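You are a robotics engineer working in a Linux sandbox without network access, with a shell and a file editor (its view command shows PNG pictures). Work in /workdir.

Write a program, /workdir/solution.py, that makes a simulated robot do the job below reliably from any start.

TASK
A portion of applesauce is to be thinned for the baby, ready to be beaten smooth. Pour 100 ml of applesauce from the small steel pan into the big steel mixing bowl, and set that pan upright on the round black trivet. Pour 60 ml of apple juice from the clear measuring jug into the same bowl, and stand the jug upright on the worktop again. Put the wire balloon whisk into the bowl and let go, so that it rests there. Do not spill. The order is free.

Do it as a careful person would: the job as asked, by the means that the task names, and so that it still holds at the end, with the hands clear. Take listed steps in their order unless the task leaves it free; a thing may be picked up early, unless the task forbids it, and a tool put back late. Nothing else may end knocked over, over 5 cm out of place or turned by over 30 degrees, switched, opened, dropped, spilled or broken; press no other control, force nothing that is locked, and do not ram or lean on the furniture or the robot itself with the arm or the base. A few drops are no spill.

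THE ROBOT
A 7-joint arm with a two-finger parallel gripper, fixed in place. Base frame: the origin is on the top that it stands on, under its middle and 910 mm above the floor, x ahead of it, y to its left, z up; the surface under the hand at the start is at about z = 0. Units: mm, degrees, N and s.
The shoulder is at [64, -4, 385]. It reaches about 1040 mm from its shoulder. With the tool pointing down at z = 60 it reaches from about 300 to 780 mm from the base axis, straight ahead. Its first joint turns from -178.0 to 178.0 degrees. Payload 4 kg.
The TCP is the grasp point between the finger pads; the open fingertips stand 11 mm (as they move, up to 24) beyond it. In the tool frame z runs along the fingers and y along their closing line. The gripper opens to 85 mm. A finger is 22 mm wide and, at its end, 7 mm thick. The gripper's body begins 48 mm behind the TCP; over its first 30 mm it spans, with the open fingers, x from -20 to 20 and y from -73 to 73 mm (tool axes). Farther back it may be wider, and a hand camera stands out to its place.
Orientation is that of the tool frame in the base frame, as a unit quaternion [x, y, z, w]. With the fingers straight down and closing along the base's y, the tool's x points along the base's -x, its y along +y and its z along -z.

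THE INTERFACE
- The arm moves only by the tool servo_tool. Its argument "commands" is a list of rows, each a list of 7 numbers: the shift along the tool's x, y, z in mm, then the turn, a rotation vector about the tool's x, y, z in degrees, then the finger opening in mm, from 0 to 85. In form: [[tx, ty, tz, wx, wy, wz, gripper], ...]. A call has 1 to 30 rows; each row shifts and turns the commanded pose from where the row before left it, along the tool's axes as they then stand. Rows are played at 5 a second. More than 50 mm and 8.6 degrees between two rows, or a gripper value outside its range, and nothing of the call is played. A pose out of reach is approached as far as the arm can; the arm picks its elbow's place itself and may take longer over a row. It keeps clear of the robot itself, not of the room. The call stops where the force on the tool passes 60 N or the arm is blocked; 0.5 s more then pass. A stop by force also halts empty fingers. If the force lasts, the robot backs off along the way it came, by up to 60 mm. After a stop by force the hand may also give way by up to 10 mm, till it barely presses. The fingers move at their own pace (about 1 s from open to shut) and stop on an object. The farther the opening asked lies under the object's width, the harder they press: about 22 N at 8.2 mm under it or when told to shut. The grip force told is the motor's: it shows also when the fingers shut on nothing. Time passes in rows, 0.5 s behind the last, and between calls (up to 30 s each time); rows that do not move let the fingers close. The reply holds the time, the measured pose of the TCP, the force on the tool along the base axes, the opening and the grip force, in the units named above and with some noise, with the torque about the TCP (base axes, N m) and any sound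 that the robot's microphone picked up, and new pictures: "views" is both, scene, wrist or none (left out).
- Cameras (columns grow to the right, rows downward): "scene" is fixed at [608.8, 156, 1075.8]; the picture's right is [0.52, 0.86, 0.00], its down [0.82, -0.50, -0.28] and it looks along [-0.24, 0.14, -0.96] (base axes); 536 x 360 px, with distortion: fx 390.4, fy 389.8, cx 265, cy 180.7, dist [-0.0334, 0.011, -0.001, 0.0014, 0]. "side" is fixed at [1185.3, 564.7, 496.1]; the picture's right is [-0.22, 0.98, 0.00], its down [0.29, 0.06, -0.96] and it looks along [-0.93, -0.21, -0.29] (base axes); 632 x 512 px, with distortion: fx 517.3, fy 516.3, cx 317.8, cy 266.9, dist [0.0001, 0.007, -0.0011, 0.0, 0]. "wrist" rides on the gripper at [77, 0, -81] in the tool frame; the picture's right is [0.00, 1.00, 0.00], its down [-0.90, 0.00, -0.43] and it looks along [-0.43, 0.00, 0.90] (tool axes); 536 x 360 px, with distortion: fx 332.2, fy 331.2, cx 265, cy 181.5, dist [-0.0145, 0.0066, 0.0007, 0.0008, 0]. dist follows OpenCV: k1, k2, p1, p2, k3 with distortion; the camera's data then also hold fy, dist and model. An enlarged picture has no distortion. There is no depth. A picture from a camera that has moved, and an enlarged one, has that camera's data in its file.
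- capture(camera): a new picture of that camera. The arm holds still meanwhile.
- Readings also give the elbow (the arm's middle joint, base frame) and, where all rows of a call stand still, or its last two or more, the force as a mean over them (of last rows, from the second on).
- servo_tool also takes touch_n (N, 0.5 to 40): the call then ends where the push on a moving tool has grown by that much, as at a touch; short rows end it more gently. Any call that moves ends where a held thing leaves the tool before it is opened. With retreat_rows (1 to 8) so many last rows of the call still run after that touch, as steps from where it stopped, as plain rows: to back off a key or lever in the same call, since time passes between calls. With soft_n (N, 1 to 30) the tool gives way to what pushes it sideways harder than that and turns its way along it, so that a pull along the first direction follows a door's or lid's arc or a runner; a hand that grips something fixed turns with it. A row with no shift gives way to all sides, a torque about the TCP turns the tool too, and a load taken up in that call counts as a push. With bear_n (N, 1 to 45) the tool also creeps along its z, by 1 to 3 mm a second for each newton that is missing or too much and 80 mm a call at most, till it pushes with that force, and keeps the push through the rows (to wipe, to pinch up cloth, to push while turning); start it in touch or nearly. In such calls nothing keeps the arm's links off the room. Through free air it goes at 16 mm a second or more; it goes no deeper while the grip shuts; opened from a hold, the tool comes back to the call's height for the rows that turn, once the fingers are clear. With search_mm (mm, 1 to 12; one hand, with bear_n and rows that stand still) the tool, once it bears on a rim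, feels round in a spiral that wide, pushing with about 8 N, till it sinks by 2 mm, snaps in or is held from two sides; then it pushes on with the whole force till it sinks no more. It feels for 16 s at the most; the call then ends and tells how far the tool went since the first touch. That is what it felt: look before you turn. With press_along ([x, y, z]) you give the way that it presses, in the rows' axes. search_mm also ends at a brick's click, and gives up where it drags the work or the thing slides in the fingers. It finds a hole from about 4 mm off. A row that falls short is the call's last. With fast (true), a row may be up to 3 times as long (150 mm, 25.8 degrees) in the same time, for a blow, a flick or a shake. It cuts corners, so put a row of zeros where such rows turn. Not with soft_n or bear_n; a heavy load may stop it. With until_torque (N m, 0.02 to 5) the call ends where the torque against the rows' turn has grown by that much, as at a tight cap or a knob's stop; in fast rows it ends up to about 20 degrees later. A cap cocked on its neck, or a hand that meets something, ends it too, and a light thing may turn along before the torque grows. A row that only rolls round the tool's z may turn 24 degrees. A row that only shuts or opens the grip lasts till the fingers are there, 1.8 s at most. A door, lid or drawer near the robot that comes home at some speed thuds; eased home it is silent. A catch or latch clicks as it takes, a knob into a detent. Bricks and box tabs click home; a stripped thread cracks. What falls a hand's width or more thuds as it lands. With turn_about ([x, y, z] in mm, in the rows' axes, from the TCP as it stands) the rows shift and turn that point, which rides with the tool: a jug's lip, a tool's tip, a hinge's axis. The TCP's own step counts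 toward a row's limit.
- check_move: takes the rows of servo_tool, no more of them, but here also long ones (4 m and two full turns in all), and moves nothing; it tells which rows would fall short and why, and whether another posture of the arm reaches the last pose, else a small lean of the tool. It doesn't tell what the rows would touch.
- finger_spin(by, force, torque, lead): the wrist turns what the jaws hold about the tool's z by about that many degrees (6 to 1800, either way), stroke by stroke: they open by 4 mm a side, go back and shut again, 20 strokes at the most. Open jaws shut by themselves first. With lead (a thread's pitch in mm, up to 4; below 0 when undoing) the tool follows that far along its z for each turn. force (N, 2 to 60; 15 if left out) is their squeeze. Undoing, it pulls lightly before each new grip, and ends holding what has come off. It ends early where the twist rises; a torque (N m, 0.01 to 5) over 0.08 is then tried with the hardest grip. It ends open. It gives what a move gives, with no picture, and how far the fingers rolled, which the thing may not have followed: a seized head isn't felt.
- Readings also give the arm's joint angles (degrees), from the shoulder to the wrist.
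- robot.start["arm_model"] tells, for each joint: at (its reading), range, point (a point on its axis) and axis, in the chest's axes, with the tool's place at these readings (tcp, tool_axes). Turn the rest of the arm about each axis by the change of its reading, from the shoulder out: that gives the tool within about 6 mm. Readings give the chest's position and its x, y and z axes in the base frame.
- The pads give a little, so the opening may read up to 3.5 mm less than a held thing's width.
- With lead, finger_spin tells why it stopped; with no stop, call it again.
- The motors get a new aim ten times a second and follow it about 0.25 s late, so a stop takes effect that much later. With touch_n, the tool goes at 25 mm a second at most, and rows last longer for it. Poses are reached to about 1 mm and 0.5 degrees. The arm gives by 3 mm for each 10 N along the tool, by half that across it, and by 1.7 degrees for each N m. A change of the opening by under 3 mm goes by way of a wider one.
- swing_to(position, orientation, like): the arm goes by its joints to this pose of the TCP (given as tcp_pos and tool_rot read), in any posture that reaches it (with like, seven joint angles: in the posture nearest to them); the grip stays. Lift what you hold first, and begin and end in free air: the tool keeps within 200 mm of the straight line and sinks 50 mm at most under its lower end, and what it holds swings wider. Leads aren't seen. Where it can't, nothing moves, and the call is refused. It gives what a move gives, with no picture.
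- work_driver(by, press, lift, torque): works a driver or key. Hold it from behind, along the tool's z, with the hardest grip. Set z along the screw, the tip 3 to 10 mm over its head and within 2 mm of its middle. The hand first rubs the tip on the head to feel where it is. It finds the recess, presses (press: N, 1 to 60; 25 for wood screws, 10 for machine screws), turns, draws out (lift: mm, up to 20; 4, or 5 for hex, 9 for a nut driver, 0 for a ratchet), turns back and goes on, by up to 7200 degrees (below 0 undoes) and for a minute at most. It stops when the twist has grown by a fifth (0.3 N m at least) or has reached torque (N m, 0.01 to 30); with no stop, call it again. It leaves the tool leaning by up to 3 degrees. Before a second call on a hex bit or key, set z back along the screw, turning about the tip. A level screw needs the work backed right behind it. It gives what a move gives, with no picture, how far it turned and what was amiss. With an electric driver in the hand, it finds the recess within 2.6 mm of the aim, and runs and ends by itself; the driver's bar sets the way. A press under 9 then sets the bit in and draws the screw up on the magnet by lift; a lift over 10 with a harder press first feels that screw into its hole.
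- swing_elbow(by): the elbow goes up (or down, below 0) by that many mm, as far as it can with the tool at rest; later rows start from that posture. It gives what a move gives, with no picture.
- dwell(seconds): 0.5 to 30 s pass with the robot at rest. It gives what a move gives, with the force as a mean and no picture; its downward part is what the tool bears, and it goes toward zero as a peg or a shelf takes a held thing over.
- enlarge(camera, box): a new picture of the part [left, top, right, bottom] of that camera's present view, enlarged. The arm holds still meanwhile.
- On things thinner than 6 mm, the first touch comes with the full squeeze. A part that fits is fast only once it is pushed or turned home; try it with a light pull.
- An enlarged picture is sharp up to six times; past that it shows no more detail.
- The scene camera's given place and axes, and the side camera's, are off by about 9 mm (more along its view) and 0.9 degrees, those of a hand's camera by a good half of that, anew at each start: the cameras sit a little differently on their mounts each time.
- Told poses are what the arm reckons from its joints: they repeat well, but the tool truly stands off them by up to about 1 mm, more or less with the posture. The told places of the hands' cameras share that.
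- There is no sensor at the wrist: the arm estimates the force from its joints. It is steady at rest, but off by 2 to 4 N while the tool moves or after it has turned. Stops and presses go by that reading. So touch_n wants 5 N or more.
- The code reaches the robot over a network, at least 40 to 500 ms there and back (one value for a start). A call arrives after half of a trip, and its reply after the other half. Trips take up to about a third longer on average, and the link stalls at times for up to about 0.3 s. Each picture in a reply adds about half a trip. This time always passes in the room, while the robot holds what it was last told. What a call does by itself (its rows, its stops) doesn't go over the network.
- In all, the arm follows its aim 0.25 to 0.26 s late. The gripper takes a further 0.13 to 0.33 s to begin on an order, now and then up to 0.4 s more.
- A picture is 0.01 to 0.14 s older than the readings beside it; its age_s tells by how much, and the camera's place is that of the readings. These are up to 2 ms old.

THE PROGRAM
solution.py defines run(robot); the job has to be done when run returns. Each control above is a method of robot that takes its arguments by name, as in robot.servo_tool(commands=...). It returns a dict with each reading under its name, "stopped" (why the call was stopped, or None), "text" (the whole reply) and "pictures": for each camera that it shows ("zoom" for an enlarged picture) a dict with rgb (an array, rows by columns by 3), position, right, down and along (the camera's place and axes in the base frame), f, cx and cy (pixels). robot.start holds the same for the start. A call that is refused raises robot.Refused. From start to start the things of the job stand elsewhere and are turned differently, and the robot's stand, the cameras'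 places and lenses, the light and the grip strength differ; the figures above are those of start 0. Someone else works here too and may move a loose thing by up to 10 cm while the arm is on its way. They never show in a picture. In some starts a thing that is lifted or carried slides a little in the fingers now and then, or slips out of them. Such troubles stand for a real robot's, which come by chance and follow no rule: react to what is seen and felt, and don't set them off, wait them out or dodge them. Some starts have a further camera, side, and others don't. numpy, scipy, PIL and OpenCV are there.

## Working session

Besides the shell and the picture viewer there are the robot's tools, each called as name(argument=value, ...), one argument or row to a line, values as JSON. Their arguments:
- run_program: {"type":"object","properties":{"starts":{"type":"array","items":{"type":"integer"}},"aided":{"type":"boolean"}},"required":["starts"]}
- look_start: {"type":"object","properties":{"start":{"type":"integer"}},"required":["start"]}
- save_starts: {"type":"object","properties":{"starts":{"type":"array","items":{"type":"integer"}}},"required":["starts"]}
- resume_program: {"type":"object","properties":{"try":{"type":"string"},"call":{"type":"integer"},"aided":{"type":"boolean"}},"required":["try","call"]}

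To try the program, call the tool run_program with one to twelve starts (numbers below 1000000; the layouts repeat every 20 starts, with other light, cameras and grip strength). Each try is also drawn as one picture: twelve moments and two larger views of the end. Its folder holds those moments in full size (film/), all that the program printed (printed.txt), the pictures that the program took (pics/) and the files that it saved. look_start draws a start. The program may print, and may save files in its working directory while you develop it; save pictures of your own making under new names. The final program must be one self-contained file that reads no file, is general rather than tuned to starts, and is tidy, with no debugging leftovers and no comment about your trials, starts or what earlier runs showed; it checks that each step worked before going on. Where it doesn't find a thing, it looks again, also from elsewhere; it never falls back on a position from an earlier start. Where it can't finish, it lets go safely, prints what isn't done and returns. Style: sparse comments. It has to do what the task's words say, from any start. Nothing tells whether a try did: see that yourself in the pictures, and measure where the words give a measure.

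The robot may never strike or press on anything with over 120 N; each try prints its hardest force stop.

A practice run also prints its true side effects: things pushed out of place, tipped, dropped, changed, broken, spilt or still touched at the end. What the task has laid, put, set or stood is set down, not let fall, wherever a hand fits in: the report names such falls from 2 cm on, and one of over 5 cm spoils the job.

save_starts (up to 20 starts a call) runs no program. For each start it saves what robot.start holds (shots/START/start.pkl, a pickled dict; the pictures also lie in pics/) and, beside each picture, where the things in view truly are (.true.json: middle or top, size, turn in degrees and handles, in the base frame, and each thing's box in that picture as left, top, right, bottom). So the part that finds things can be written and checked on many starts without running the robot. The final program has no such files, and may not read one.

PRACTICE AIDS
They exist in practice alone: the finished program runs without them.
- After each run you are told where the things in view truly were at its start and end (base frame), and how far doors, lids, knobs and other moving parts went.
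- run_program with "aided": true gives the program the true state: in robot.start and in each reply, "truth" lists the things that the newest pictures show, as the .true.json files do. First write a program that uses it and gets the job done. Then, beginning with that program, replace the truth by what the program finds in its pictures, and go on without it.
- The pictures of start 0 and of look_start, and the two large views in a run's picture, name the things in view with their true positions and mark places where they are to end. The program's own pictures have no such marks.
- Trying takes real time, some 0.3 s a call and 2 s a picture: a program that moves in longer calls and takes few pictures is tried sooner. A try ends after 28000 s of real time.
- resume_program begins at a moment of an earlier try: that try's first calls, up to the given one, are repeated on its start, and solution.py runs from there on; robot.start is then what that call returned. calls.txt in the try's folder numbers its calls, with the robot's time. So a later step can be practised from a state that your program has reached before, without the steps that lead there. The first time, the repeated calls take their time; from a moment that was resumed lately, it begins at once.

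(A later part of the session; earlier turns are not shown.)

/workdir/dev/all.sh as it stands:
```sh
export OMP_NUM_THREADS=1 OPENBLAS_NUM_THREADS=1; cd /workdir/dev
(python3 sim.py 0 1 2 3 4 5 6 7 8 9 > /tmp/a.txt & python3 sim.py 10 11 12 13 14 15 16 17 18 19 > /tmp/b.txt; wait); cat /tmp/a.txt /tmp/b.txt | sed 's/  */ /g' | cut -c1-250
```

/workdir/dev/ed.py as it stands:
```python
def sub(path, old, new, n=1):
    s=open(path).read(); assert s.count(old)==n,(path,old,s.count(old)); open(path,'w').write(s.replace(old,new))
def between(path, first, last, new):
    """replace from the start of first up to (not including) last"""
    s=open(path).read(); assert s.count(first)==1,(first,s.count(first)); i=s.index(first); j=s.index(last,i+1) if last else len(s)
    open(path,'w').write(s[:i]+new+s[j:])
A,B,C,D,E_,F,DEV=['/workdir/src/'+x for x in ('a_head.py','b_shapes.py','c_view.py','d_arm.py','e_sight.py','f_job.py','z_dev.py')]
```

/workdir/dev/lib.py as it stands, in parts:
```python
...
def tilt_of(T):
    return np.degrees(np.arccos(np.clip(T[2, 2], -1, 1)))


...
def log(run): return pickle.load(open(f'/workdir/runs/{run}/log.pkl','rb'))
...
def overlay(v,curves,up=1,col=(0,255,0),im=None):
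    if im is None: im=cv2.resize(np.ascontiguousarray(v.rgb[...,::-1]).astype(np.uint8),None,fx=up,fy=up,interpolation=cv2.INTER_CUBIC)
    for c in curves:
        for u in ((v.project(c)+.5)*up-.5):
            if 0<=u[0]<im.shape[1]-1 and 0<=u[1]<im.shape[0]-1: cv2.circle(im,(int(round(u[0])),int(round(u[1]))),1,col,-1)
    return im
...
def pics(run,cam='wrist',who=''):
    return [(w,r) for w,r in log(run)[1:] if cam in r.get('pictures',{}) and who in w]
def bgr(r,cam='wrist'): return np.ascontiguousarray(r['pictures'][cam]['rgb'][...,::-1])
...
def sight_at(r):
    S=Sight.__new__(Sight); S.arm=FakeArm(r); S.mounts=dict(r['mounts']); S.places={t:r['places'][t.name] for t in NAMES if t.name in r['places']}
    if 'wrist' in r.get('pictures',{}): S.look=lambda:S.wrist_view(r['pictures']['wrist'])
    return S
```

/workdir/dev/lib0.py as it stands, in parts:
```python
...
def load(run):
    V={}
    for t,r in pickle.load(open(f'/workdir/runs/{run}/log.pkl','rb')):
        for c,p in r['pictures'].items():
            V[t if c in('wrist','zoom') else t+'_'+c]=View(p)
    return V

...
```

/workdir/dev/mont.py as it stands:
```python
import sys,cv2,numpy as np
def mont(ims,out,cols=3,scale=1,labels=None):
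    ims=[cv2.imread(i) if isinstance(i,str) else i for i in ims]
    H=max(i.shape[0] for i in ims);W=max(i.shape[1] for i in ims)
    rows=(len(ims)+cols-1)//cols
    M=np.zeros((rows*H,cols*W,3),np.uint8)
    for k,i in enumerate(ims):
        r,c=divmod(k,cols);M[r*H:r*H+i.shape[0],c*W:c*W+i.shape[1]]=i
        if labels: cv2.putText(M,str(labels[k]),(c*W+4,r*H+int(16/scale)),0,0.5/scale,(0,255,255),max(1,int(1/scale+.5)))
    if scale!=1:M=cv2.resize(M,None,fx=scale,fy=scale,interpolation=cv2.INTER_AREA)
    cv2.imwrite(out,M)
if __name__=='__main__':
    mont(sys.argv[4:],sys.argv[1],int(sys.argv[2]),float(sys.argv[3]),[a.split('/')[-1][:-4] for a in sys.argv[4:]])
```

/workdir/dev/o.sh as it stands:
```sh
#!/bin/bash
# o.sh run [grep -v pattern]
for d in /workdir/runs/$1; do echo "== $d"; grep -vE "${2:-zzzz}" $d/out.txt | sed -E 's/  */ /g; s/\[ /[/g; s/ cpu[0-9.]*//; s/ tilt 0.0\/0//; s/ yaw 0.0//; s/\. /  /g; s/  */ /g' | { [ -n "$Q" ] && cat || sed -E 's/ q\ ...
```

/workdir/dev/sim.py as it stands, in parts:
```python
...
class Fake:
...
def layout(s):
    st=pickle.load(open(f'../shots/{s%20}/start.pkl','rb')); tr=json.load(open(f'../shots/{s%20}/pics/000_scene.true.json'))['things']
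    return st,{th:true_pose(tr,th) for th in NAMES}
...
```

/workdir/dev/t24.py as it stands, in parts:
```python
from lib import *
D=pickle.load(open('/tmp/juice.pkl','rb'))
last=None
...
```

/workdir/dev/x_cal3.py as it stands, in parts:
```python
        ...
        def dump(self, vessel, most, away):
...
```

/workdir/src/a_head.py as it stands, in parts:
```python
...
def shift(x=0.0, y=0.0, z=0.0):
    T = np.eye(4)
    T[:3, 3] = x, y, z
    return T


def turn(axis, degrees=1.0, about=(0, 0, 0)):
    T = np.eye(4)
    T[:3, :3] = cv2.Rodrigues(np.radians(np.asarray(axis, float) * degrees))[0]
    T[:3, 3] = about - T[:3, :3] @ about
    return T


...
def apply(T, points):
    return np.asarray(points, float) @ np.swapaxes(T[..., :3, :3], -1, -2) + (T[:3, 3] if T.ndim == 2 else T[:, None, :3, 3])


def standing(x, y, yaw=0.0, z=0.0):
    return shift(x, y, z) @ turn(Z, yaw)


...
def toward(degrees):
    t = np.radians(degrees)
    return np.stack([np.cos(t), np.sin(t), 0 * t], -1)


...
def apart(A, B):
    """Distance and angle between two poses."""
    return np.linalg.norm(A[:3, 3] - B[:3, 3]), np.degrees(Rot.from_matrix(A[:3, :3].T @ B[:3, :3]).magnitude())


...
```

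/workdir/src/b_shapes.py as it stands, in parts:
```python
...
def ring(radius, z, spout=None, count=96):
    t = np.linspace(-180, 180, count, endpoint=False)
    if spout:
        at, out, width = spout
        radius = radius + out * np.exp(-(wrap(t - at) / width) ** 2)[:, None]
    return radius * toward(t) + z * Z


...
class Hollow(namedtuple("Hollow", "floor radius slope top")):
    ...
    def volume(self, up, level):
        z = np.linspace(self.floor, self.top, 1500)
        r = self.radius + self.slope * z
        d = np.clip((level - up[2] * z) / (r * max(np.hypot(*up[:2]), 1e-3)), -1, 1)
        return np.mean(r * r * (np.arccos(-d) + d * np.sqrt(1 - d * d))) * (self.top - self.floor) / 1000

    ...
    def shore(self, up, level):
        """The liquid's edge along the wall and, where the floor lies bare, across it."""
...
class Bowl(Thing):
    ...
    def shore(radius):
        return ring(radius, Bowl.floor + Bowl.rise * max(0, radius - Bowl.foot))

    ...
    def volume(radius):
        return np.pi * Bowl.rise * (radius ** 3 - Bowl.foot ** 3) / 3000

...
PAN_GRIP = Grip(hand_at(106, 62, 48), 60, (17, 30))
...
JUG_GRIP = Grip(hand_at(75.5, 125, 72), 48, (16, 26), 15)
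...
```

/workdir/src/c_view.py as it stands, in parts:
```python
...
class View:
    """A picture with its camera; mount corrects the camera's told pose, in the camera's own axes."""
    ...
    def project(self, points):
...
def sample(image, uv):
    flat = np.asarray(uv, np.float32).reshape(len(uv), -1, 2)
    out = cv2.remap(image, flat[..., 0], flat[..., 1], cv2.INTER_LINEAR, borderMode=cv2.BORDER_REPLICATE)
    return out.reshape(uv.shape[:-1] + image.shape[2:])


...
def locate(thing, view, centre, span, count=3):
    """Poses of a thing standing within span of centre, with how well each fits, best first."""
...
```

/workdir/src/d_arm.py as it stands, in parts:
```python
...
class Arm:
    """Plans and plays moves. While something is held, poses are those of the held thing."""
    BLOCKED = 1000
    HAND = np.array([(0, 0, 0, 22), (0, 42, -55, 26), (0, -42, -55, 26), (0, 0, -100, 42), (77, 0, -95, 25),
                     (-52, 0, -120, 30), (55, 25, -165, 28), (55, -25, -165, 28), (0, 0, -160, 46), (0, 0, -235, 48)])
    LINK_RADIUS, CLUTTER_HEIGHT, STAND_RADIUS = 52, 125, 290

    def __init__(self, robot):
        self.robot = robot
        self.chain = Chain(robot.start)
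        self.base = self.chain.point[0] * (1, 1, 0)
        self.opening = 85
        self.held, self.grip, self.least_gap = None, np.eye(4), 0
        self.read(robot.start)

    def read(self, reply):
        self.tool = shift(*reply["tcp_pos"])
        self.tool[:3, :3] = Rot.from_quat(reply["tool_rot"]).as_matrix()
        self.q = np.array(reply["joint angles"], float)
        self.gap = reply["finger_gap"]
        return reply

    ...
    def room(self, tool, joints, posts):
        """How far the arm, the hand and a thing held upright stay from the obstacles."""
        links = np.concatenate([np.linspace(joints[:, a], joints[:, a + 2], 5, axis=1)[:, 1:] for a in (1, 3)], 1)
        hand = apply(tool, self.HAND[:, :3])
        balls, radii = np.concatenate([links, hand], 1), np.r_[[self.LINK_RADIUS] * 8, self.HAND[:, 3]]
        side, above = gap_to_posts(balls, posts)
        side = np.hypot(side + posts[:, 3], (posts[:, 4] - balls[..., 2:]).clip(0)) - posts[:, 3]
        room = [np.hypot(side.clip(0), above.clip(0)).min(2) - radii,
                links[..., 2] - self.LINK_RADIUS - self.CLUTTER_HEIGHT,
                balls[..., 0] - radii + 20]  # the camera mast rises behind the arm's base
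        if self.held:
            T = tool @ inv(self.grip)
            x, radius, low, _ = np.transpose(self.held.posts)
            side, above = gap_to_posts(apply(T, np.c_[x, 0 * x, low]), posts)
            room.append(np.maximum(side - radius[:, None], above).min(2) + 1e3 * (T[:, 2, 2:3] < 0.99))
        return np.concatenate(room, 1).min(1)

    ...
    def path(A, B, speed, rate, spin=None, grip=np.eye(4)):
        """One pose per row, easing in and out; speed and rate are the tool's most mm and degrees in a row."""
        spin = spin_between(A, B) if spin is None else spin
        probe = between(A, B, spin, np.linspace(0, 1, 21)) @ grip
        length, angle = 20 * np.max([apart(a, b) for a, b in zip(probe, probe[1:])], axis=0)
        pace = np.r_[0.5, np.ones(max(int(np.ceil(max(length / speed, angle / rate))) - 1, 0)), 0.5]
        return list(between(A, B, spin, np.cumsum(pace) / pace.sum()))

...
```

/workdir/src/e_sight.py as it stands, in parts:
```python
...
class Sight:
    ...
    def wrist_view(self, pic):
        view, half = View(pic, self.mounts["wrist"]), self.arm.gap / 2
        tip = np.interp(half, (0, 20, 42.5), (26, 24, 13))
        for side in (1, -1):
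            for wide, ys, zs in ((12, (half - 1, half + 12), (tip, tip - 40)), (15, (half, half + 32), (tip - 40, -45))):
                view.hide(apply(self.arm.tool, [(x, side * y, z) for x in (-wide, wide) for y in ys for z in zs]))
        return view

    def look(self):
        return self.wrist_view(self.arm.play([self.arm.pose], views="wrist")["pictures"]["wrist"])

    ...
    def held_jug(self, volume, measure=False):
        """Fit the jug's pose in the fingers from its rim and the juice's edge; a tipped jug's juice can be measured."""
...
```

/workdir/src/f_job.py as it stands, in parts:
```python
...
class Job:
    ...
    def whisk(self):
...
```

```bash
cd /workdir/dev; python3 - <<'E'
from ed import *
sub(D,'''                balls[..., 0] - radii + 20]  # the camera mast rises behind the arm's base''','''                (balls[..., :2] - self.CORNER).min(2) - radii]''')
sub(D,'''    LINK_RADIUS, CLUTTER_HEIGHT, STAND_RADIUS = 52, 125, 290
''','''    LINK_RADIUS, CLUTTER_HEIGHT, STAND_RADIUS = 52, 125, 290
    CORNER = (-20, -435)  # the camera mast rises behind the arm, and a wall to its right
''')
E
sh all.sh; cat > t38.py <<'E'
from sim import *
def try_whisk(st,W):
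    r=Fake(st,W); j=Job(r); S=j.sight; S.places.update(W); S.find=lambda th:None; S.scene_calibrated=True
    S.recheck=lambda th:S.places[th]; S.watch=lambda th:0.; j.whisk_rests=lambda:S.places[Whisk][2,3]>50
    try: j.whisk()
    except Trouble as e: return str(e)
    g=j.taken_by.tool; return f"ok x{g[0,3]:.0f} z{g[2,3]:.0f} dir{g[:3,2]}"
if __name__=='__main__':
  rng=np.random.default_rng(int(sys.argv[1]))
  for k in range(25):
    s=rng.integers(20); st,W=layout(s); b=W[Bowl][:3,3]
    W[Pan]=standing(*W[Trivet][:2,3],-100,18)
    W[Jug]=standing(*(b+[rng.uniform(15,80),rng.uniform(205,228),0])[:2],rng.choice([-48,-60]))
    while True:
        T=shift(*rng.uniform(50,100)*toward(rng.uniform(0,360)))@W[Whisk]@turn(Z,rng.uniform(-8,8))
        if b[0]+125<T[0,3]<500 and np.linalg.norm(apply(T,[(x,0,0) for x in (-140,-100,-60)])[:,None]-apply(W[Jug],[(0,0,0),(50,0,0)]),axis=2).min()>70: break
    W[Whisk]=T
    print(s,(T[:2,3]-b[:2]).round(),(W[Jug][:2,3]-b[:2]).round(),try_whisk(st,W))
E
export OMP_NUM_THREADS=1 OPENBLAS_NUM_THREADS=1; (python3 t38.py 1 > /tmp/a.txt & python3 t38.py 2 > /tmp/b.txt; wait); cat /tmp/a.txt /tmp/b.txt | sort -k2
```

```text
0 304s J3max82 P90@-167 put@-107 P48@-107 pour-30 put@-100 J70@52 put[329 631]@-73 J72@-73 pour-40 put[329 616]@-48 W90@-90 put@-135 [] 7
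1 269s J3max83 P90@25 put@-65 P48@-65 pour-30 put@-100 J72@-103 pour-40 put[368 615]@-60 W90@-80 put@-120 [] 5
2 272s J3max82 P48@-103 pour-30 put@-100 J70@-22 put[363 617]@-76 J72@-76 pour-40 put[363 603]@-48 W90@-90 put@-135 [] 6
3 273s J3max83 P48@-49 pour-20 put@-100 J70@4 put[332 625]@-74 J72@-74 pour-40 put[332 610]@-48 W90@-90 put@-135 [] 6
4 235s J3max82 P48@-94 pour-30 put@-100 J72@-91 pour-40 put[364 618]@-60 W90@-90 put@-135 [] 4
5 275s J3max81 P48@-35 pour-20 put@-100 J70@61 put[390 611]@-158 J72@-158 pour120 put[390 596]@168 W90@-90 put@-135 [] 7
6 273s J3max82 P48@-86 pour-30 put@-100 J70@155 put[369 616]@-137 J72@-137 pour-30 put[369 601]@-48 W90@-90 put@-135 [] 6
7 317s J3max82 P90@172 put@-68 P48@-68 pour-30 put@-100 J70@3 put[325 627]@-73 J72@-73 pour-40 put[325 612]@-48 W90@-90 put@-135 [] 7
8 315s J3max67 P90@155 put@-70 P48@-70 pour-30 put@-100 J55@-2 put[369 668]@-75 J72@-75 pour-30 put[369 653]@-48 W90@-90 put@-120 [] 6
9 308s J3max82 P90@79 put@-71 P48@-71 pour-30 put@-100 J70@-62 put[360 619]@-76 J72@-76 pour-40 put[360 604]@-48 W90@-90 put@-135 [] 6
10 273s J3max83 P48@-10 pour-40 put@-100 J70@46 put[325 629]@-73 J72@-73 pour-40 put[325 614]@-48 W78@-78 put@-120 [] 6
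11 236s J3max82 P48@-60 pour-30 put@-100 J72@-130 pour-30 put[373 618]@-60 W90@-86 put@-135 [] 4
12 274s J3max68 P48@-39 pour-30 put@-100 J70@36 put[338 676]@-72 J72@-72 pour-30 put[323 661]@-48 W90@-90 put@-120 [] 7
13 263s J3max74 P90@-136 put@-106 P48@-106 pour-30 put@-116 J72@-89 pour-40 put[394 599]@-60 W90@-90 put@-135 [] 6
14 275s J3max82 P48@-67 pour-30 put@-100 J70@76 put[348 622]@-155 J72@-155 pour120 put[348 607]@168 W90@-90 put@-135 [] 7
15 275s J3max81 P48@-101 pour-30 put@-100 J70@156 put[348 622]@-135 J72@-135 pour-30 put[363 607]@-60 W78@-90 put@-0 [] 6
16 280s J3max70 P90@-180 put@-60 P48@-60 pour-30 put@-100 J72@-111 pour-30 put[378 665]@-48 W90@-90 put@-120 [] 5
17 274s J3max81 P48@-95 pour-30 put@-100 J70@56 put[361 620]@-76 J72@-76 pour-40 put[361 605]@-48 W90@-90 put@-135 [] 7
18 273s J3max82 P48@-70 pour-30 put@-100 J70@-24 put[333 625]@-114 J72@-114 pour-30 put[333 610]@-48 W90@-90 put@-135 [] 6
19 273s J3max68 P48@-65 pour-30 put@-100 J70@164 put[328 674]@-132 J72@-132 pour-30 put[313 659]@-36 W90@-90 put@-120 [] 5
5 [126.  79.] [ 18. 221.] ok x-45 z34 dir[-0.   -0.34 -0.94]
9 [131. -37.] [ 42. 207.] the arm finds no clear way
7 [133.  33.] [ 29. 226.] the arm finds no clear way
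18 [133. -28.] [ 25. 227.] the arm finds no clear way
1 [134.  17.] [ 25. 217.] the arm finds no clear way
18 [135. -21.] [ 32. 211.] the arm finds no clear way
0 [137. -39.] [ 58. 215.] the arm finds no clear way
3 [139. -24.] [ 45. 207.] the arm finds no clear way
5 [143.  46.] [ 34. 226.] ok x-45 z34 dir[-0.   -0.34 -0.94]
4 [143. -43.] [ 78. 221.] the arm finds no clear way
15 [147.  96.] [ 29. 218.] the arm finds no clear way
6 [148.  23.] [ 36. 223.] the arm finds no clear way
19 [148.  47.] [ 27. 219.] the arm finds no clear way
0 [148. -27.] [ 44. 222.] the arm finds no clear way
18 [149.  -6.] [ 55. 212.] the arm finds no clear way
6 [150.  82.] [ 48. 205.] the arm finds no clear way
2 [154.  67.] [ 65. 223.] ok x-42 z33 dir[-0.21 -0.17 -0.96]
5 [155.  80.] [ 65. 208.] the arm finds no clear way
16 [156.  -2.] [ 34. 224.] ok x-110 z31 dir[-0.   -0.17 -0.98]
11 [160.  -9.] [ 54. 225.] ok x-110 z31 dir[ 0.   -0.17 -0.98]
12 [160.  64.] [ 22. 206.] ok x-107 z28 dir[-0.21  0.   -0.98]
16 [160.  65.] [ 43. 218.] ok x-45 z27 dir[ 0.  0. -1.]
19 [160. -32.] [ 62. 207.] the arm finds no clear way
10 [161.  -7.] [ 41. 227.] the arm finds no clear way
4 [161. -17.] [ 32. 224.] the arm finds no clear way
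6 [162. -27.] [ 63. 209.] ok x-110 z31 dir[ 0.   -0.17 -0.98]
0 [162. 116.] [ 60. 209.] the arm finds no clear way
8 [163.  -6.] [ 19. 209.] ok x-110 z26 dir[-0.  0. -1.]
19 [163. -11.] [ 73. 220.] ok x-110 z26 dir[-0.  0. -1.]
14 [164.  73.] [ 33. 208.] ok x-45 z31 dir[ 0.   -0.17 -0.98]
5 [164. -31.] [ 50. 210.] ok x-110 z31 dir[ 0.   -0.17 -0.98]
19 [165. -33.] [ 19. 211.] ok x-110 z31 dir[ 0.   -0.17 -0.98]
1 [165. -69.] [ 40. 227.] the arm finds no clear way
8 [166. -11.] [ 49. 216.] ok x-110 z31 dir[-0.   -0.17 -0.98]
11 [168.  -3.] [ 27. 221.] ok x-110 z26 dir[ 0.  0. -1.]
11 [168. -77.] [ 31. 214.] the arm finds no clear way
12 [171. -48.] [ 66. 226.] ok x-110 z31 dir[ 0.   -0.17 -0.98]
15 [173.  92.] [ 19. 227.] ok x-43 z28 dir[-0.21  0.   -0.98]
4 [175.  91.] [ 70. 222.] ok x-38 z33 dir[-0.41 -0.16 -0.9 ]
19 [176. -15.] [ 25. 216.] ok x-110 z31 dir[ 0.   -0.17 -0.98]
14 [176. -65.] [ 53. 219.] ok x-45 z34 dir[ 0.   -0.34 -0.94]
9 [178. -34.] [ 34. 207.] ok x-113 z28 dir[ 0.21 -0.   -0.98]
15 [178. 134.] [ 15. 208.] ok x-43 z28 dir[-0.21  0.   -0.98]
7 [180.  98.] [ 32. 211.] ok x-45 z27 dir[ 0.  0. -1.]
19 [182. -46.] [ 71. 223.] ok x-110 z31 dir[ 0.   -0.17 -0.98]
11 [183.  38.] [ 19. 207.] ok x-110 z26 dir[ 0.  0. -1.]
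12 [185.  78.] [ 48. 227.] ok x-43 z28 dir[-0.21  0.   -0.98]
9 [185. -67.] [ 77. 208.] ok x-45 z34 dir[-0.   -0.34 -0.94]
3 [187.  81.] [ 49. 215.] ok x-38 z33 dir[-0.41 -0.16 -0.9 ]
15 [188.  37.] [ 46. 225.] ok x-47 z28 dir[ 0.21  0.   -0.98]
```

```bash
cd /workdir/dev; python3 - <<'E'
from lib import *
import os
fs=sorted(glob.glob('/workdir/runs/022_start1010/pics/*_wrist.png'))
print(len(fs))
ims=[]
for f in fs[20:44]:
    im=cv2.resize(cv2.imread(f),None,fx=.6,fy=.6,interpolation=cv2.INTER_AREA); cv2.putText(im,os.path.basename(f)[:3],(3,14),0,.5,(0,255,0)); ims.append(im)
cv2.imwrite('/tmp/m3.png',np.vstack([np.hstack(ims[k:k+6]) for k in range(0,24,6)]))
for f in sorted(glob.glob('/workdir/runs/022_start1010/pics/*_scene.png')):
    j=json.load(open(f[:-3]+'json')); j['rgb']=cv2.imread(f)[...,::-1]
    v=View(j); print(os.path.basename(f),locate(Bowl,v,np.array([310,390,0.]),60,1)[0][0][:2,3])
E
```

```text
60
000_scene.png [305.3  408.14]
015_scene.png [305.38 407.87]
033_scene.png [305.46 408.61]
066_scene.png [305.57 408.42]
076_scene.png [305.06 408.74]
085_scene.png [305.36 408.21]
098_scene.png [305.17 407.88]
167_scene.png [300.74 399.66]
221_scene.png [300.22 400.05]
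```

View /tmp/m3.png

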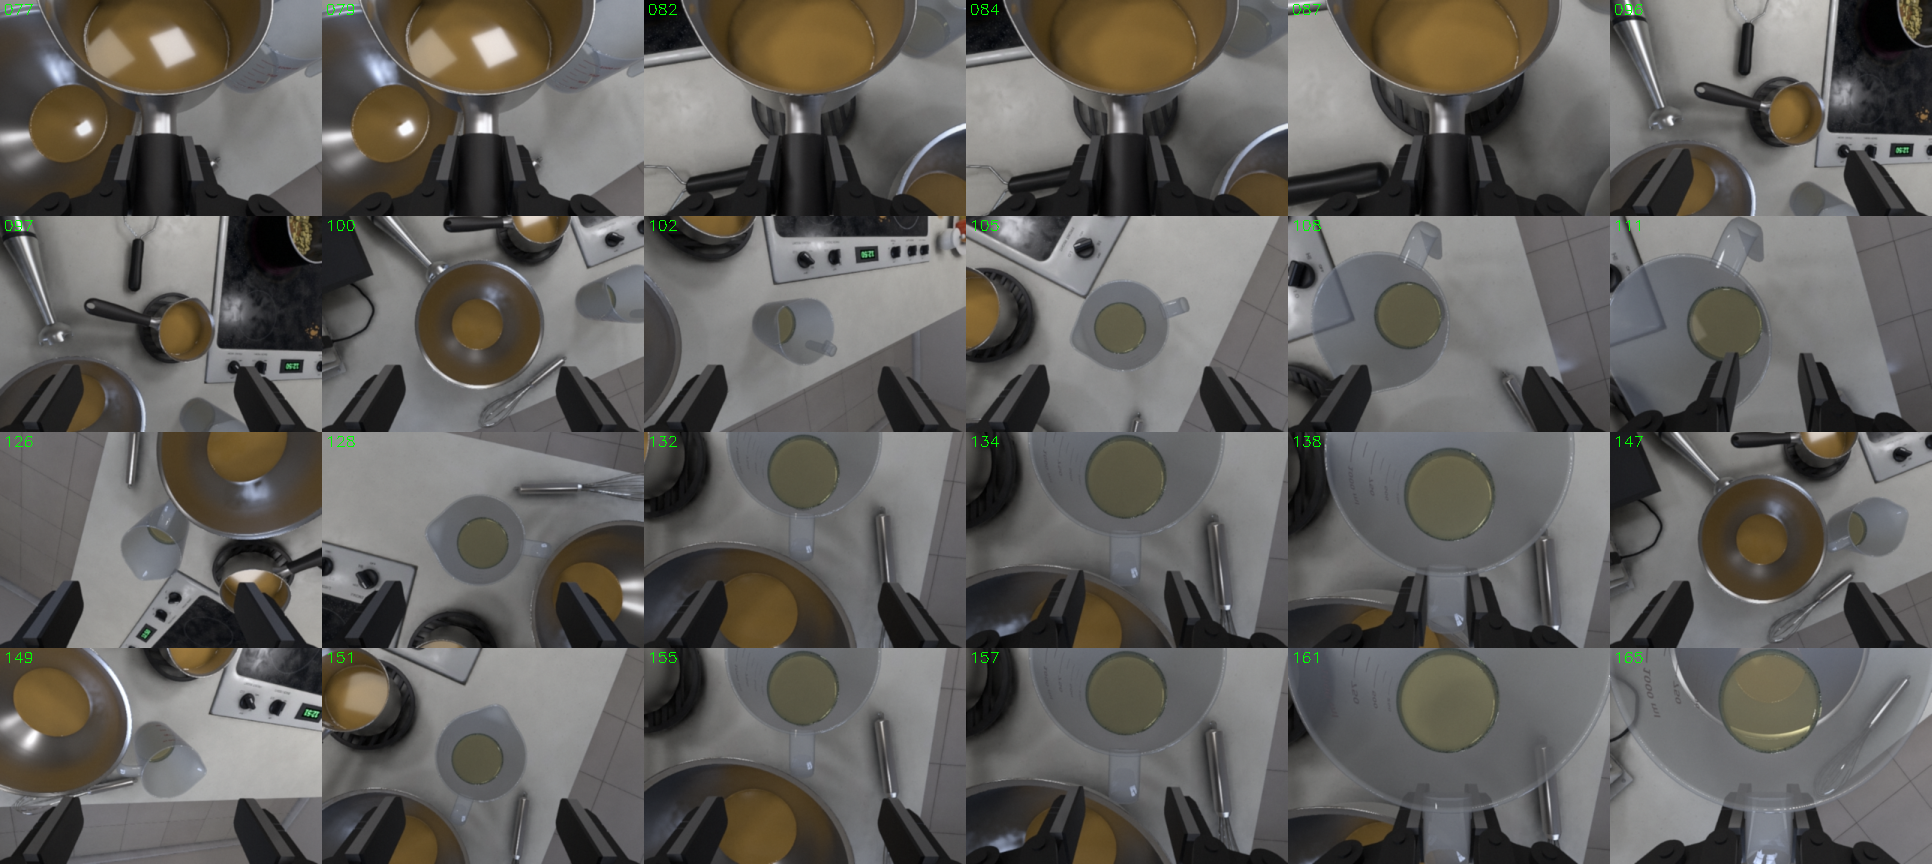

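```bash
cd /workdir/dev; cat > t39.py <<'E'
from lib import *
import os
for d in sorted(glob.glob('/workdir/runs/0[12]*')):
    run=os.path.basename(d)
    if not os.path.exists(d+'/log.pkl') or run<'016': continue
    L=log(run); out=[]; last=None; big=False
    for (w,r),(w2,r2) in zip(L[1:],L[2:]):
        if w.endswith('take>fingers'): out.append('|'); last=(0,0)
        if ('held_jug' in w or 'held_pan' in w) and r2.get('held') and r2['call']!='enlarge':
            g=(JUG_GRIP if 'jug' in r2['held'] else PAN_GRIP).tool
            dlt=(r2['grip']-g)[[0,2],3]; sag=apart(r2['grip'],g)[1]
            if abs(dlt[1]-last[0])>3 or abs(sag-last[1])>3:
                out.append(f"{r2['held'][0]}:{w.split('>')[-4][:8]}({dlt[0]:.0f},{dlt[1]:.0f},{sag:.0f}°)"); big=True; last=(dlt[1],sag)
        if 'feel_hold' in w and r['call']=='servo_tool': out.append('OUT:'+w); big=True
    if big: print(run,*out)
E
python3 t39.py
```

```text
016_start16 | j:take_jug(-1,16,3°)
016_start24 | p:lift(5,5,3°) p:arrive(4,9,1°)
016_start4 | p:lift(6,4,3°)
016_start44 | p:arrive(5,6,4°) p:sauce_bo(4,1,1°)
016_start64 | p:lift(5,7,4°) p:sauce_bo(5,3,3°) p:arrive(6,13,2°) p:arrive(6,17,4°) p:sauce_bo(6,13,5°)
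017_start102 | p:arrive(5,6,3°) p:arrive(5,-0,1°) | | |
017_start103 | p:lift(6,5,3°) p:pour_sau(4,8,2°) | | j:pour_jui(-1,3,2°) j:apple_ju(2,1,6°) |
017_start105 | p:lift(5,8,4°) p:sauce_bo(3,1,0°) p:pour_sau(5,6,3°) p:arrive(3,1,1°) p:applesau(4,7,5°) | | |
017_start108 | | p:lift(5,4,3°) p:sauce_bo(3,-1,1°) p:pour_sau(5,6,4°) p:sauce_bo(5,2,3°) | | j:lift(-2,4,1°) j:pour_jui(-2,-0,2°) |
017_start109 | | p:arrive(5,5,3°) p:sauce_bo(4,0,2°) | | |
017_start110 | p:arrive(4,5,3°) p:sauce_bo(4,2,2°) p:pour_sau(5,6,4°) | | |
017_start112 | p:arrive(5,5,5°) | | j:apple_ju(1,0,5°) |
017_start114 | p:lift(5,7,5°) p:sauce_bo(4,3,3°) p:pour_sau(5,6,4°) p:arrive(5,3,5°) | | |
017_start115 | p:lift(5,8,5°) p:pour_sau(6,14,4°) p:arrive(5,12,8°) p:applesau(4,15,9°) | | j:pour_jui(3,4,1°) j:apple_ju(5,2,7°)
017_start117 | p:arrive(5,6,4°) p:arrive(3,-0,3°) p:applesau(4,4,3°) | | |
017_start118 | p:arrive(5,5,5°) p:sauce_bo(4,2,2°) | | |
017_start119 | p:arrive(5,6,4°) p:pour_sau(5,9,0°) p:arrive(5,10,3°) | | | OUT:whisk>lift>move>feel_hold |Traceback (most recent call last):
  File "/workdir/dev/t39.py", line 13, in <module>
    out.append(f"{r2['held'][0]}:{w.split('>')[-4][:8]}({dlt[0]:.0f},{dlt[1]:.0f},{sag:.0f}°)"); big=True; last=(dlt[1],sag)
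                                  ~~~~~~~~~~~~^^^^
IndexError: list index out of range
```

```bash
cd /workdir/dev; sed -i "s/run<'016'/run<'021'/" t39.py; python3 t39.py
```

```text
021_start120 | | p:arrive(4,5,3°) p:pour_sau(4,2,0°) | | j:lift(0,15,4°) | j:pour_jui(-0,1,4°) |
021_start121 | | p:arrive(5,5,3°) | j:pour_jui(-1,5,2°) j:pour_jui(0,0,1°) |
021_start124 | p:lift(4,4,3°) p:arrive(3,-1,1°) | |
021_start126 | p:lift(5,6,3°) p:sauce_bo(3,-0,0°) p:pour_sau(6,6,2°) p:arrive(4,1,0°) | | |
021_start127 | | p:lift(5,8,4°) p:sauce_bo(4,8,1°) p:pour_sau(5,11,1°) | | j:pour_jui(1,5,1°) j:apple_ju(2,5,10°) | OUT:whisk>lift>move>feel_hold |
021_start131 | p:lift(5,6,4°) p:applesau(4,3,1°) | |
021_start133 | | p:pour_sau(6,7,5°) p:arrive(4,-2,0°) p:applesau(5,4,5°) | |
021_start136 | | p:lift(4,7,4°) p:arrive(2,3,1°) p:applesau(4,8,4°) | j:lift(2,5,8°) j:arrive(3,14,8°) | j:apple_ju(-0,1,5°) |
023_start1002 | p:arrive(4,4,2°) p:pour_sau(5,10,1°) p:arrive(4,3,2°) p:applesau(4,7,0°) | | OUT:apple_juice>take_jug>lift>move>feel_hold | | j:apple_ju(-0,5,1°)
023_start1003 | p:lift(4,8,5°) OUT:applesauce>take_pan>lift>move>feel_hold | p:lift(5,7,5°) p:applesau(4,10,3°) | | |
023_start1004 | p:lift(5,7,4°) p:applesau(3,3,1°) | |
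023_start1005 | p:lift(8,24,2°) | p:lift(6,9,6°) | p:lift(6,10,6°) | p:lift(5,9,4°) p:arrive(4,5,2°) p:sauce_bo(3,1,1°) p:pour_sau(4,5,2°) p:arrive(6,17,2°) p:applesau(8,21,9°) | | j:pour_jui(-1,4,1°) |
023_start1010 | p:lift(7,22,1°) | p:arrive(4,10,0°) | p:arrive(5,6,4°) | | j:juice_bo(1,0,3°) |
023_start1011 | p:lift(4,4,2°) p:arrive(5,10,3°) | p:lift(4,5,4°) p:sauce_bo(4,6,1°) p:arrive(4,7,4°) p:applesau(4,10,2°) | j:arrive(1,3,5°) |
```

```bash
cd /workdir; sh dev/o.sh '023_start*' | grep -B1 -E '==|measure_juice' | grep -vE '^--|^end' | cut -c1-150; cat dev/t25.py | head -30
```

```text
== /workdir/runs/023_start1002
 #133 t314 fit_held [-4.1] err [0.5 0.6 0.1] yaw -0.4 tilt 51.2/51 gap 21.2
 #133 t314 measure_juice before 133.4 left 133.4 lead -2.50
 #138 t329 fit_held [0.2] err [-0.3 0.6 0.7] yaw -0.0 tilt 52.1/52 gap 21.2
 #138 t329 measure_juice before 133.4 left 89.8 lead -2.50
 #143 t344 fit_held [1.] err [0.6 1.1 0.7] yaw -0.3 tilt 52.2/52 gap 21.2
 #143 t344 measure_juice before 133.4 left 77.0 lead -2.52
== /workdir/runs/023_start1003
 #115 t288 fit_held [-2.9] err [0.9 0.1 0.3] yaw 0.1 tilt 51.7/51 gap 21.1
 #115 t288 measure_juice before 149.8 left 149.8 lead -2.50
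 #120 t303 fit_held [0.1] err [0.8 0.4 1 ] yaw 0.1 tilt 51.5/51 gap 21.1
 #120 t303 measure_juice before 149.8 left 105.2 lead -2.50
 #125 t318 fit_held [2.2] err [0.3 1.3 0.9] yaw -0.5 tilt 51.2/51 gap 21.1
 #125 t318 measure_juice before 149.8 left 102.5 lead -2.55
 #130 t333 fit_held [0.5] err [0.6 1.2 1.1] yaw -0.2 tilt 51.8/51 gap 21.1
 #130 t333 measure_juice before 149.8 left 90.7 lead -2.35
== /workdir/runs/023_start1004
 #77 t208 fit_held [-2.7] err [0.1 -0.5 -0.1] yaw -0.2 tilt 50.9/51 gap 21.2
 #77 t208 measure_juice before 151.9 left 151.9 lead -2.50
 #82 t225 fit_held [-1.4] err [-1 -0.7 1.2] yaw 0.1 tilt 52.7/53 gap 21.2
 #82 t225 measure_juice before 151.9 left 96.6 lead -2.50
 #87 t241 fit_held [-0.1] err [-0.2 -0.8 0 ] yaw 0.3 tilt 51.5/52 gap 21.2
 #87 t241 measure_juice before 151.9 left 93.3 lead -2.90
== /workdir/runs/023_start1005
 #149 t381 fit_held [0.5] err [-0.3 0 -2.5] yaw -0.3 tilt 50.0/51 gap 21.3
 #149 t381 measure_juice before 161.6 left 161.6 lead -2.50
 #154 t396 fit_held [-1.5] err [-1 0.9 -1.8] yaw -0.1 tilt 52.6/53 gap 21.3
 #154 t396 measure_juice before 161.6 left 108.6 lead -2.50
 #159 t411 fit_held [-0.4] err [-1.3 1.4 -1.6] yaw -0.5 tilt 51.8/52 gap 21.3
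 #159 t411 measure_juice before 161.6 left 100.0 lead -2.84
== /workdir/runs/023_start1010
 #138 t320 fit_held [1.8] err [-0.2 0.5 0.5] yaw -0.3 tilt 52.6/52 gap 21.2
 #138 t320 measure_juice before 153.2 left 153.2 lead -2.50
 #143 t334 fit_held [0.9] err [-0.1 0.4 0 ] yaw 0.3 tilt 47.7/47 gap 21.2
 #143 t334 measure_juice before 153.2 left 119.8 lead -2.50
 #148 t348 fit_held [0.2] err [1 -0.4 0.2] yaw -0.1 tilt 51.9/51 gap 21.2
 #148 t348 measure_juice before 153.2 left 95.7 lead -2.30
== /workdir/runs/023_start1011
 #102 t230 fit_held [-1.3] err [0.4 -0.5 -0.7] yaw -0.2 tilt 51.5/51 gap 21.2
 #102 t230 measure_juice before 151.3 left 151.3 lead -2.50
 #107 t244 fit_held [0.2] err [-0.5 -0.4 -0.5] yaw -0.1 tilt 52.1/52 gap 21.2
 #107 t244 measure_juice before 151.3 left 109.2 lead -2.50
 #112 t258 fit_held [0.3] err [-0.1 0.3 0 ] yaw -0.1 tilt 52.0/52 gap 21.2
 #112 t258 measure_juice before 151.3 left 91.4 lead -2.46
from lib import *
import os
def stats(S,view):
        bowl = S.places[Bowl]
        radii = np.arange(40, 90, 0.1)
        colours = sample(view.smooth, view.project(apply(bowl, [Bowl.shore(radius) for radius in radii])))
        orange = np.maximum.accumulate(colours[::-1] @ (1, 0, -1))[::-1]
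        d=ndimage.gaussian_filter1d(orange, 4, axis=0, order=1)
        k=d.argmin(0); edge = radii[k]
        circle = least_squares(lambda x: ring(1, 1) @ x - edge, np.median(edge) * Z, loss="cauchy", f_scale=0.3)
        i=np.arange(96); g=colours.sum(2)
        rimdark=np.median(g[k-12,i]/g[(k-60).clip(0),i])
        return f"r {circle.x[2]:.1f} V {0.000952*(circle.x[2]**3-54.7**3):.0f} off {np.hypot(*circle.x[:2]):.1f} in.7 {np.mean(np.abs(circle.fun) < 0.7):.2f} in.25 {np.mean(np.abs(circle.fun) < 0.25):.2f} med {np.median(np.abs(circle.fun)):.2f} dark {rimdark:.2f}"
for d in sorted(glob.glob('/workdir/runs/01[789]*')+glob.glob('/workdir/runs/020*')):
    run=os.path.basename(d); L=log(run)
    for k,(w,r) in enumerate(L):
        if k and 'zoom' in r.get('pictures',{}) and 'sauce_in' in w:
            S=sight_at(L[k-1][1]); tl=max(t.get('tilt',0) for _,q in L[k-10:k] for t in q.get('truth',[]) if 'pan' in t['name'])
            print(run,k,tl,stats(S,wview(r,'zoom')))
sys.exit()
rim=np.concatenate([ring(r,z,count=240) for r,z in ((129.6,124.7),(123,123),(120,110),(112,85))])
body=np.concatenate([ring(Jug.foot+Jug.slope*z,z,count=72) for z in np.arange(0,146,3)])
from scipy.spatial import cKDTree
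tree=cKDTree(rim)
for ahead in (-12,-25,-35):
    out=[]
    for t in (0,10,20,30,40,45,50,56,62,70,78):
        for z in range(320,130,-1):
            T=shift(z=z)@shift(*(ahead*unit(Jug.lip*(1,1,0))))@tipping(Jug,t)
            if tree.query(apply(T,body))[0].min()<17: break
```

```bash
cd /workdir/dev; cat > t40.py <<'E'
from lib import *
import os
def pool(view,bowl):
        radii = np.arange(40, 85, 0.1)
        colours = sample(view.linear**(1/2.2), view.project(apply(bowl, [Bowl.shore(radius) for radius in radii])))
        orange = np.maximum.accumulate(colours[::-1] @ (1, 0, -1))[::-1]
        d=ndimage.gaussian_filter1d(orange, 8, axis=0, order=1)
        edge = radii[d.argmin(0)]
        circle = least_squares(lambda x: ring(1, 1) @ x - edge, np.median(edge) * Z, loss="cauchy", f_scale=0.5)
        return Bowl.volume(circle.x[2]),np.median(np.abs(circle.fun))
if __name__=='__main__':
  for d in sorted(glob.glob('/workdir/runs/'+sys.argv[1])):
    run=os.path.basename(d); V=[]
    for who,k in (('apple_juice>find',0),('whisk_rests>find',0)):
        r=pics(run,who=who)[k][1]; S=sight_at(r); V.append(pool(S.look(),S.places[Bowl]))
    o=open(d+'/out.txt').read().split('\n')
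    print(run,np.round(V,2).ravel(),'pool diff %.1f'%(V[1][0]-V[0][0]),[l.split(': ')[1] for l in o if l.startswith('applesauce in')][-1],[' '.join(l.split()[4:8]) for l in o if 'measure_juice' in l][-1],[l.split(': ')[1] for l in o if l.startswith('apple juice in')][-1])
E
python3 t40.py '02[13]*'; python3 - <<'E'
from lib import *
ims=[]
for run in ('023_start1005','023_start1003','023_start1004'):
    ims.append(np.hstack([cv2.resize(bgr(r,'zoom'),(600,420)) for w,r in pics(run,'zoom','measure_juice')[:3]]))
cv2.imwrite('/tmp/m4.png',np.vstack(ims))
E
```

```text
021_start120 [106.08   0.3  132.91   0.32] pool diff 26.8 104 ml (measured) before 149.7 left 92.5 57 ml
021_start121 [105.36   0.19 159.72   0.2 ] pool diff 54.4 102 ml (measured) before 149.7 left 93.2 56 ml
021_start124 [103.84   0.26 159.38   0.25] pool diff 55.5 100 ml (measured) before 151.5 left 92.3 59 ml
021_start126 [100.6    0.23 158.74   0.25] pool diff 58.1 99 ml (measured) before 148.9 left 86.3 63 ml
021_start127 [102.05   0.31 159.47   0.36] pool diff 57.4 99 ml (measured) before 153.2 left 91.2 62 ml
021_start131 [107.71   0.2  131.85   0.22] pool diff 24.1 104 ml (measured) before 151.2 left 95.0 56 ml
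021_start133 [100.61   0.3  155.22   0.29] pool diff 54.6 101 ml (measured) before 151.0 left 91.6 59 ml
021_start136 [102.29   0.27 136.25   0.27] pool diff 34.0 100 ml (measured) before 149.7 left 91.9 58 ml
023_start1002 [104.51   0.36 130.2    0.34] pool diff 25.7 102 ml (measured) before 133.4 left 77.0 56 ml
023_start1003 [104.87   0.27 160.98   0.34] pool diff 56.1 101 ml (measured) before 149.8 left 90.7 59 ml
023_start1004 [103.78   0.26 159.7    0.26] pool diff 55.9 104 ml (measured) before 151.9 left 93.3 59 ml
023_start1005 [101.45   0.26 154.53   0.23] pool diff 53.1 98 ml (measured) before 161.6 left 100.0 62 ml
023_start1010 [100.73   0.24 149.46   0.28] pool diff 48.7 98 ml (measured) before 153.2 left 95.7 58 ml
023_start1011 [105.29   0.25 133.19   0.33] pool diff 27.9 106 ml (measured) before 151.3 left 91.4 60 ml
```

View /tmp/m4.png

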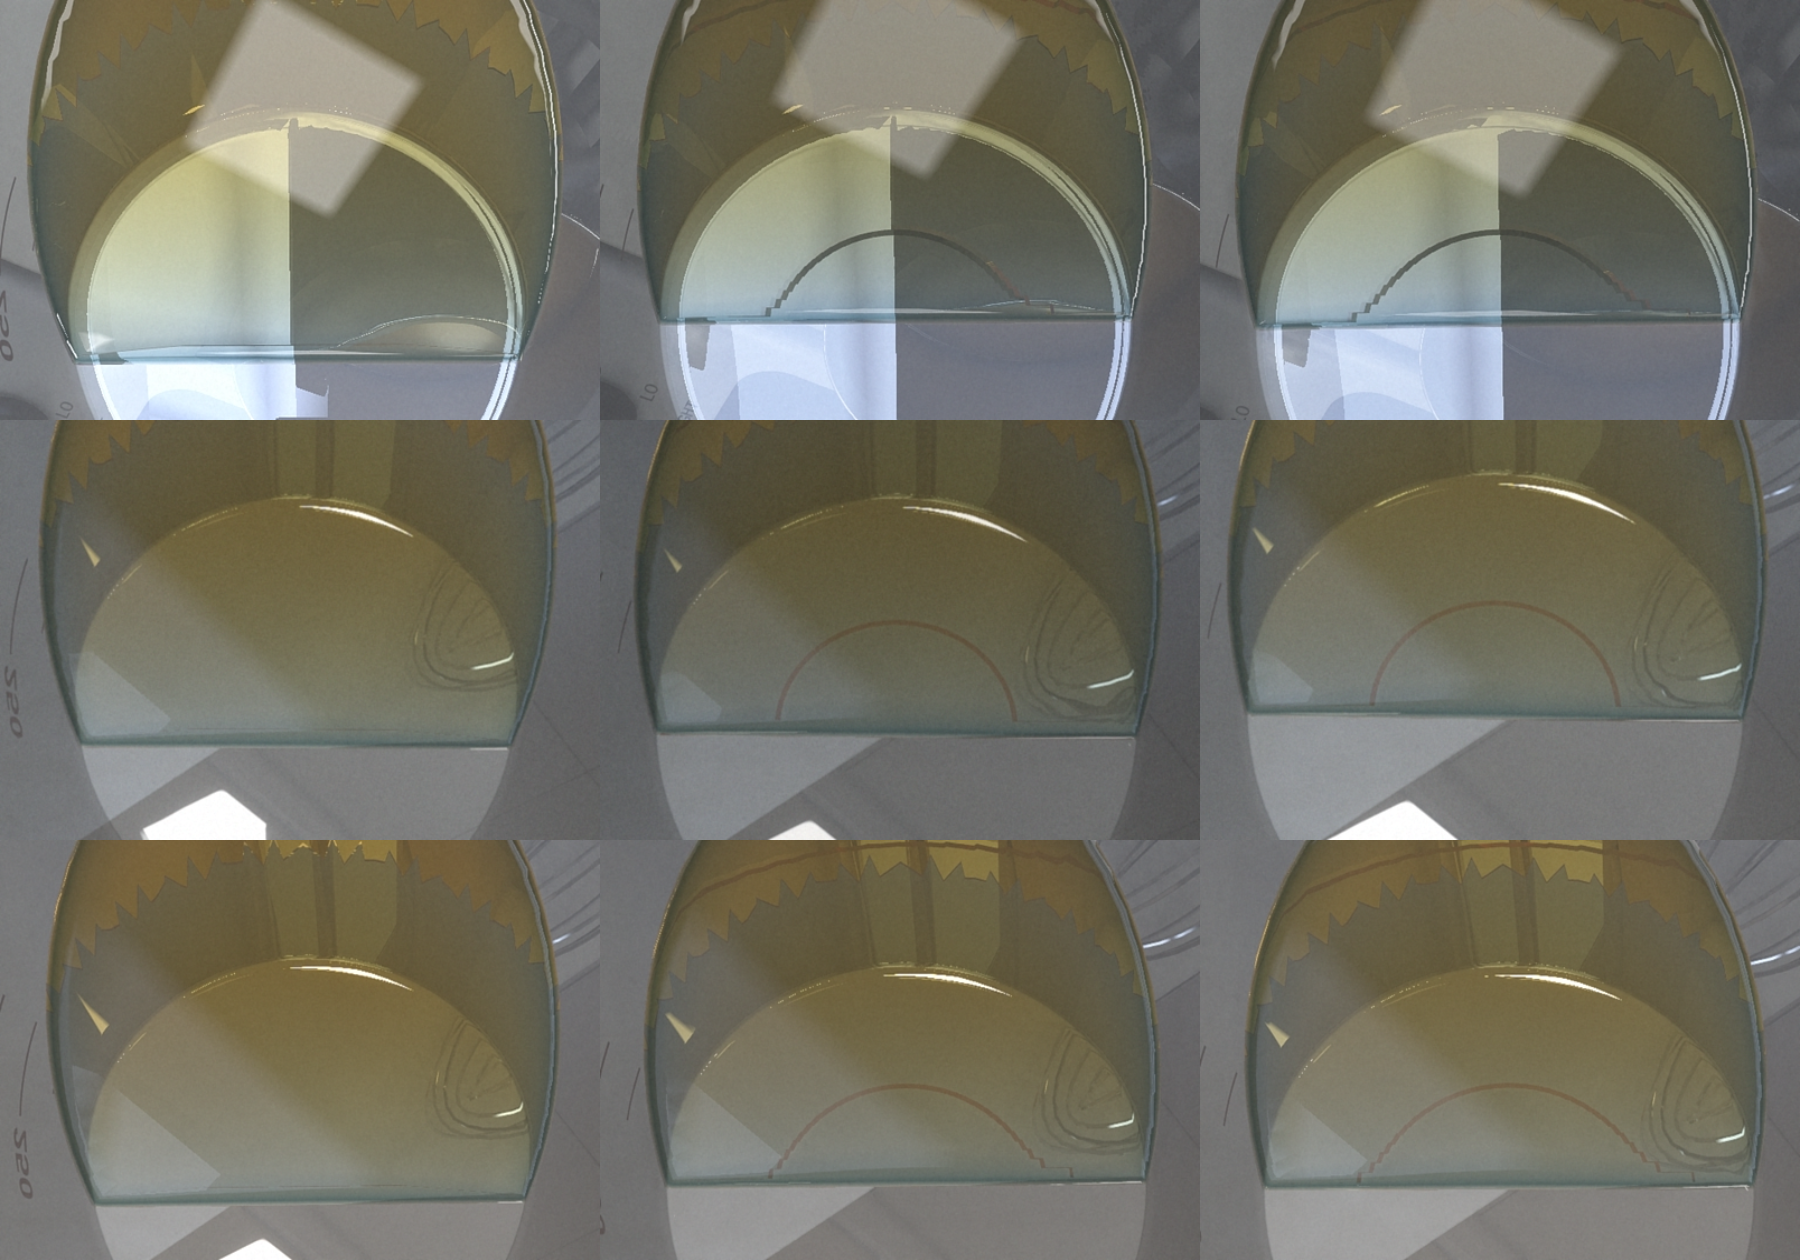

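```bash
cd /workdir/dev; cat > t41.py <<'E'
from lib import *
import os
def cases(pat):
    for d in sorted(sum([glob.glob('/workdir/runs/'+p) for p in pat.split()],[])):
        run=os.path.basename(d); L=log(run); n=0
        o=[l.split() for l in open(d+'/out.txt') if 'measure_juice' in l]
        for k,(w,r) in enumerate(L):
            if k and 'zoom' in r.get('pictures',{}) and 'measure_juice' in w:
                yield run,n,L[k-1][1],r,float(o[n][7]); n+=1
def replay(r0,r1,v):
    S=sight_at(r0); S.closer=lambda view,p:S.wrist_view(r1['pictures']['zoom']); box={}
    fh=S.fit_held
    def f(curves,views,extra=()):
        T,p=fh(curves,views,extra); box.update(T=T,p=p,curves=curves,views=views); return T,p
    S.fit_held=f
    return S.held_jug(v,True),box,S
if __name__=='__main__':
    C=list(cases('021* 023*')); pickle.dump(C,open('/tmp/juice.pkl','wb'))
    ims=[]
    for run,n,r0,r1,v in C:
        if run[-4:] in('1005','1004') and n==0:
            V,b,S=replay(r0,r1,150); print(run,V,tilt_of(b['T']))
            row=[overlay(vw,b['curves'](vw,b['T'],b['p']),up=600/vw.size[1]) for vw in b['views']]
            ims.append(np.hstack([cv2.resize(i,(880,600)) for i in row]))
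    cv2.imwrite('/tmp/m5.png',np.vstack(ims))
E
python3 t41.py
```

```text
023_start1004 151.97689925702304 50.93256895750713
023_start1005 150.40327375608277 51.74793713232009
```

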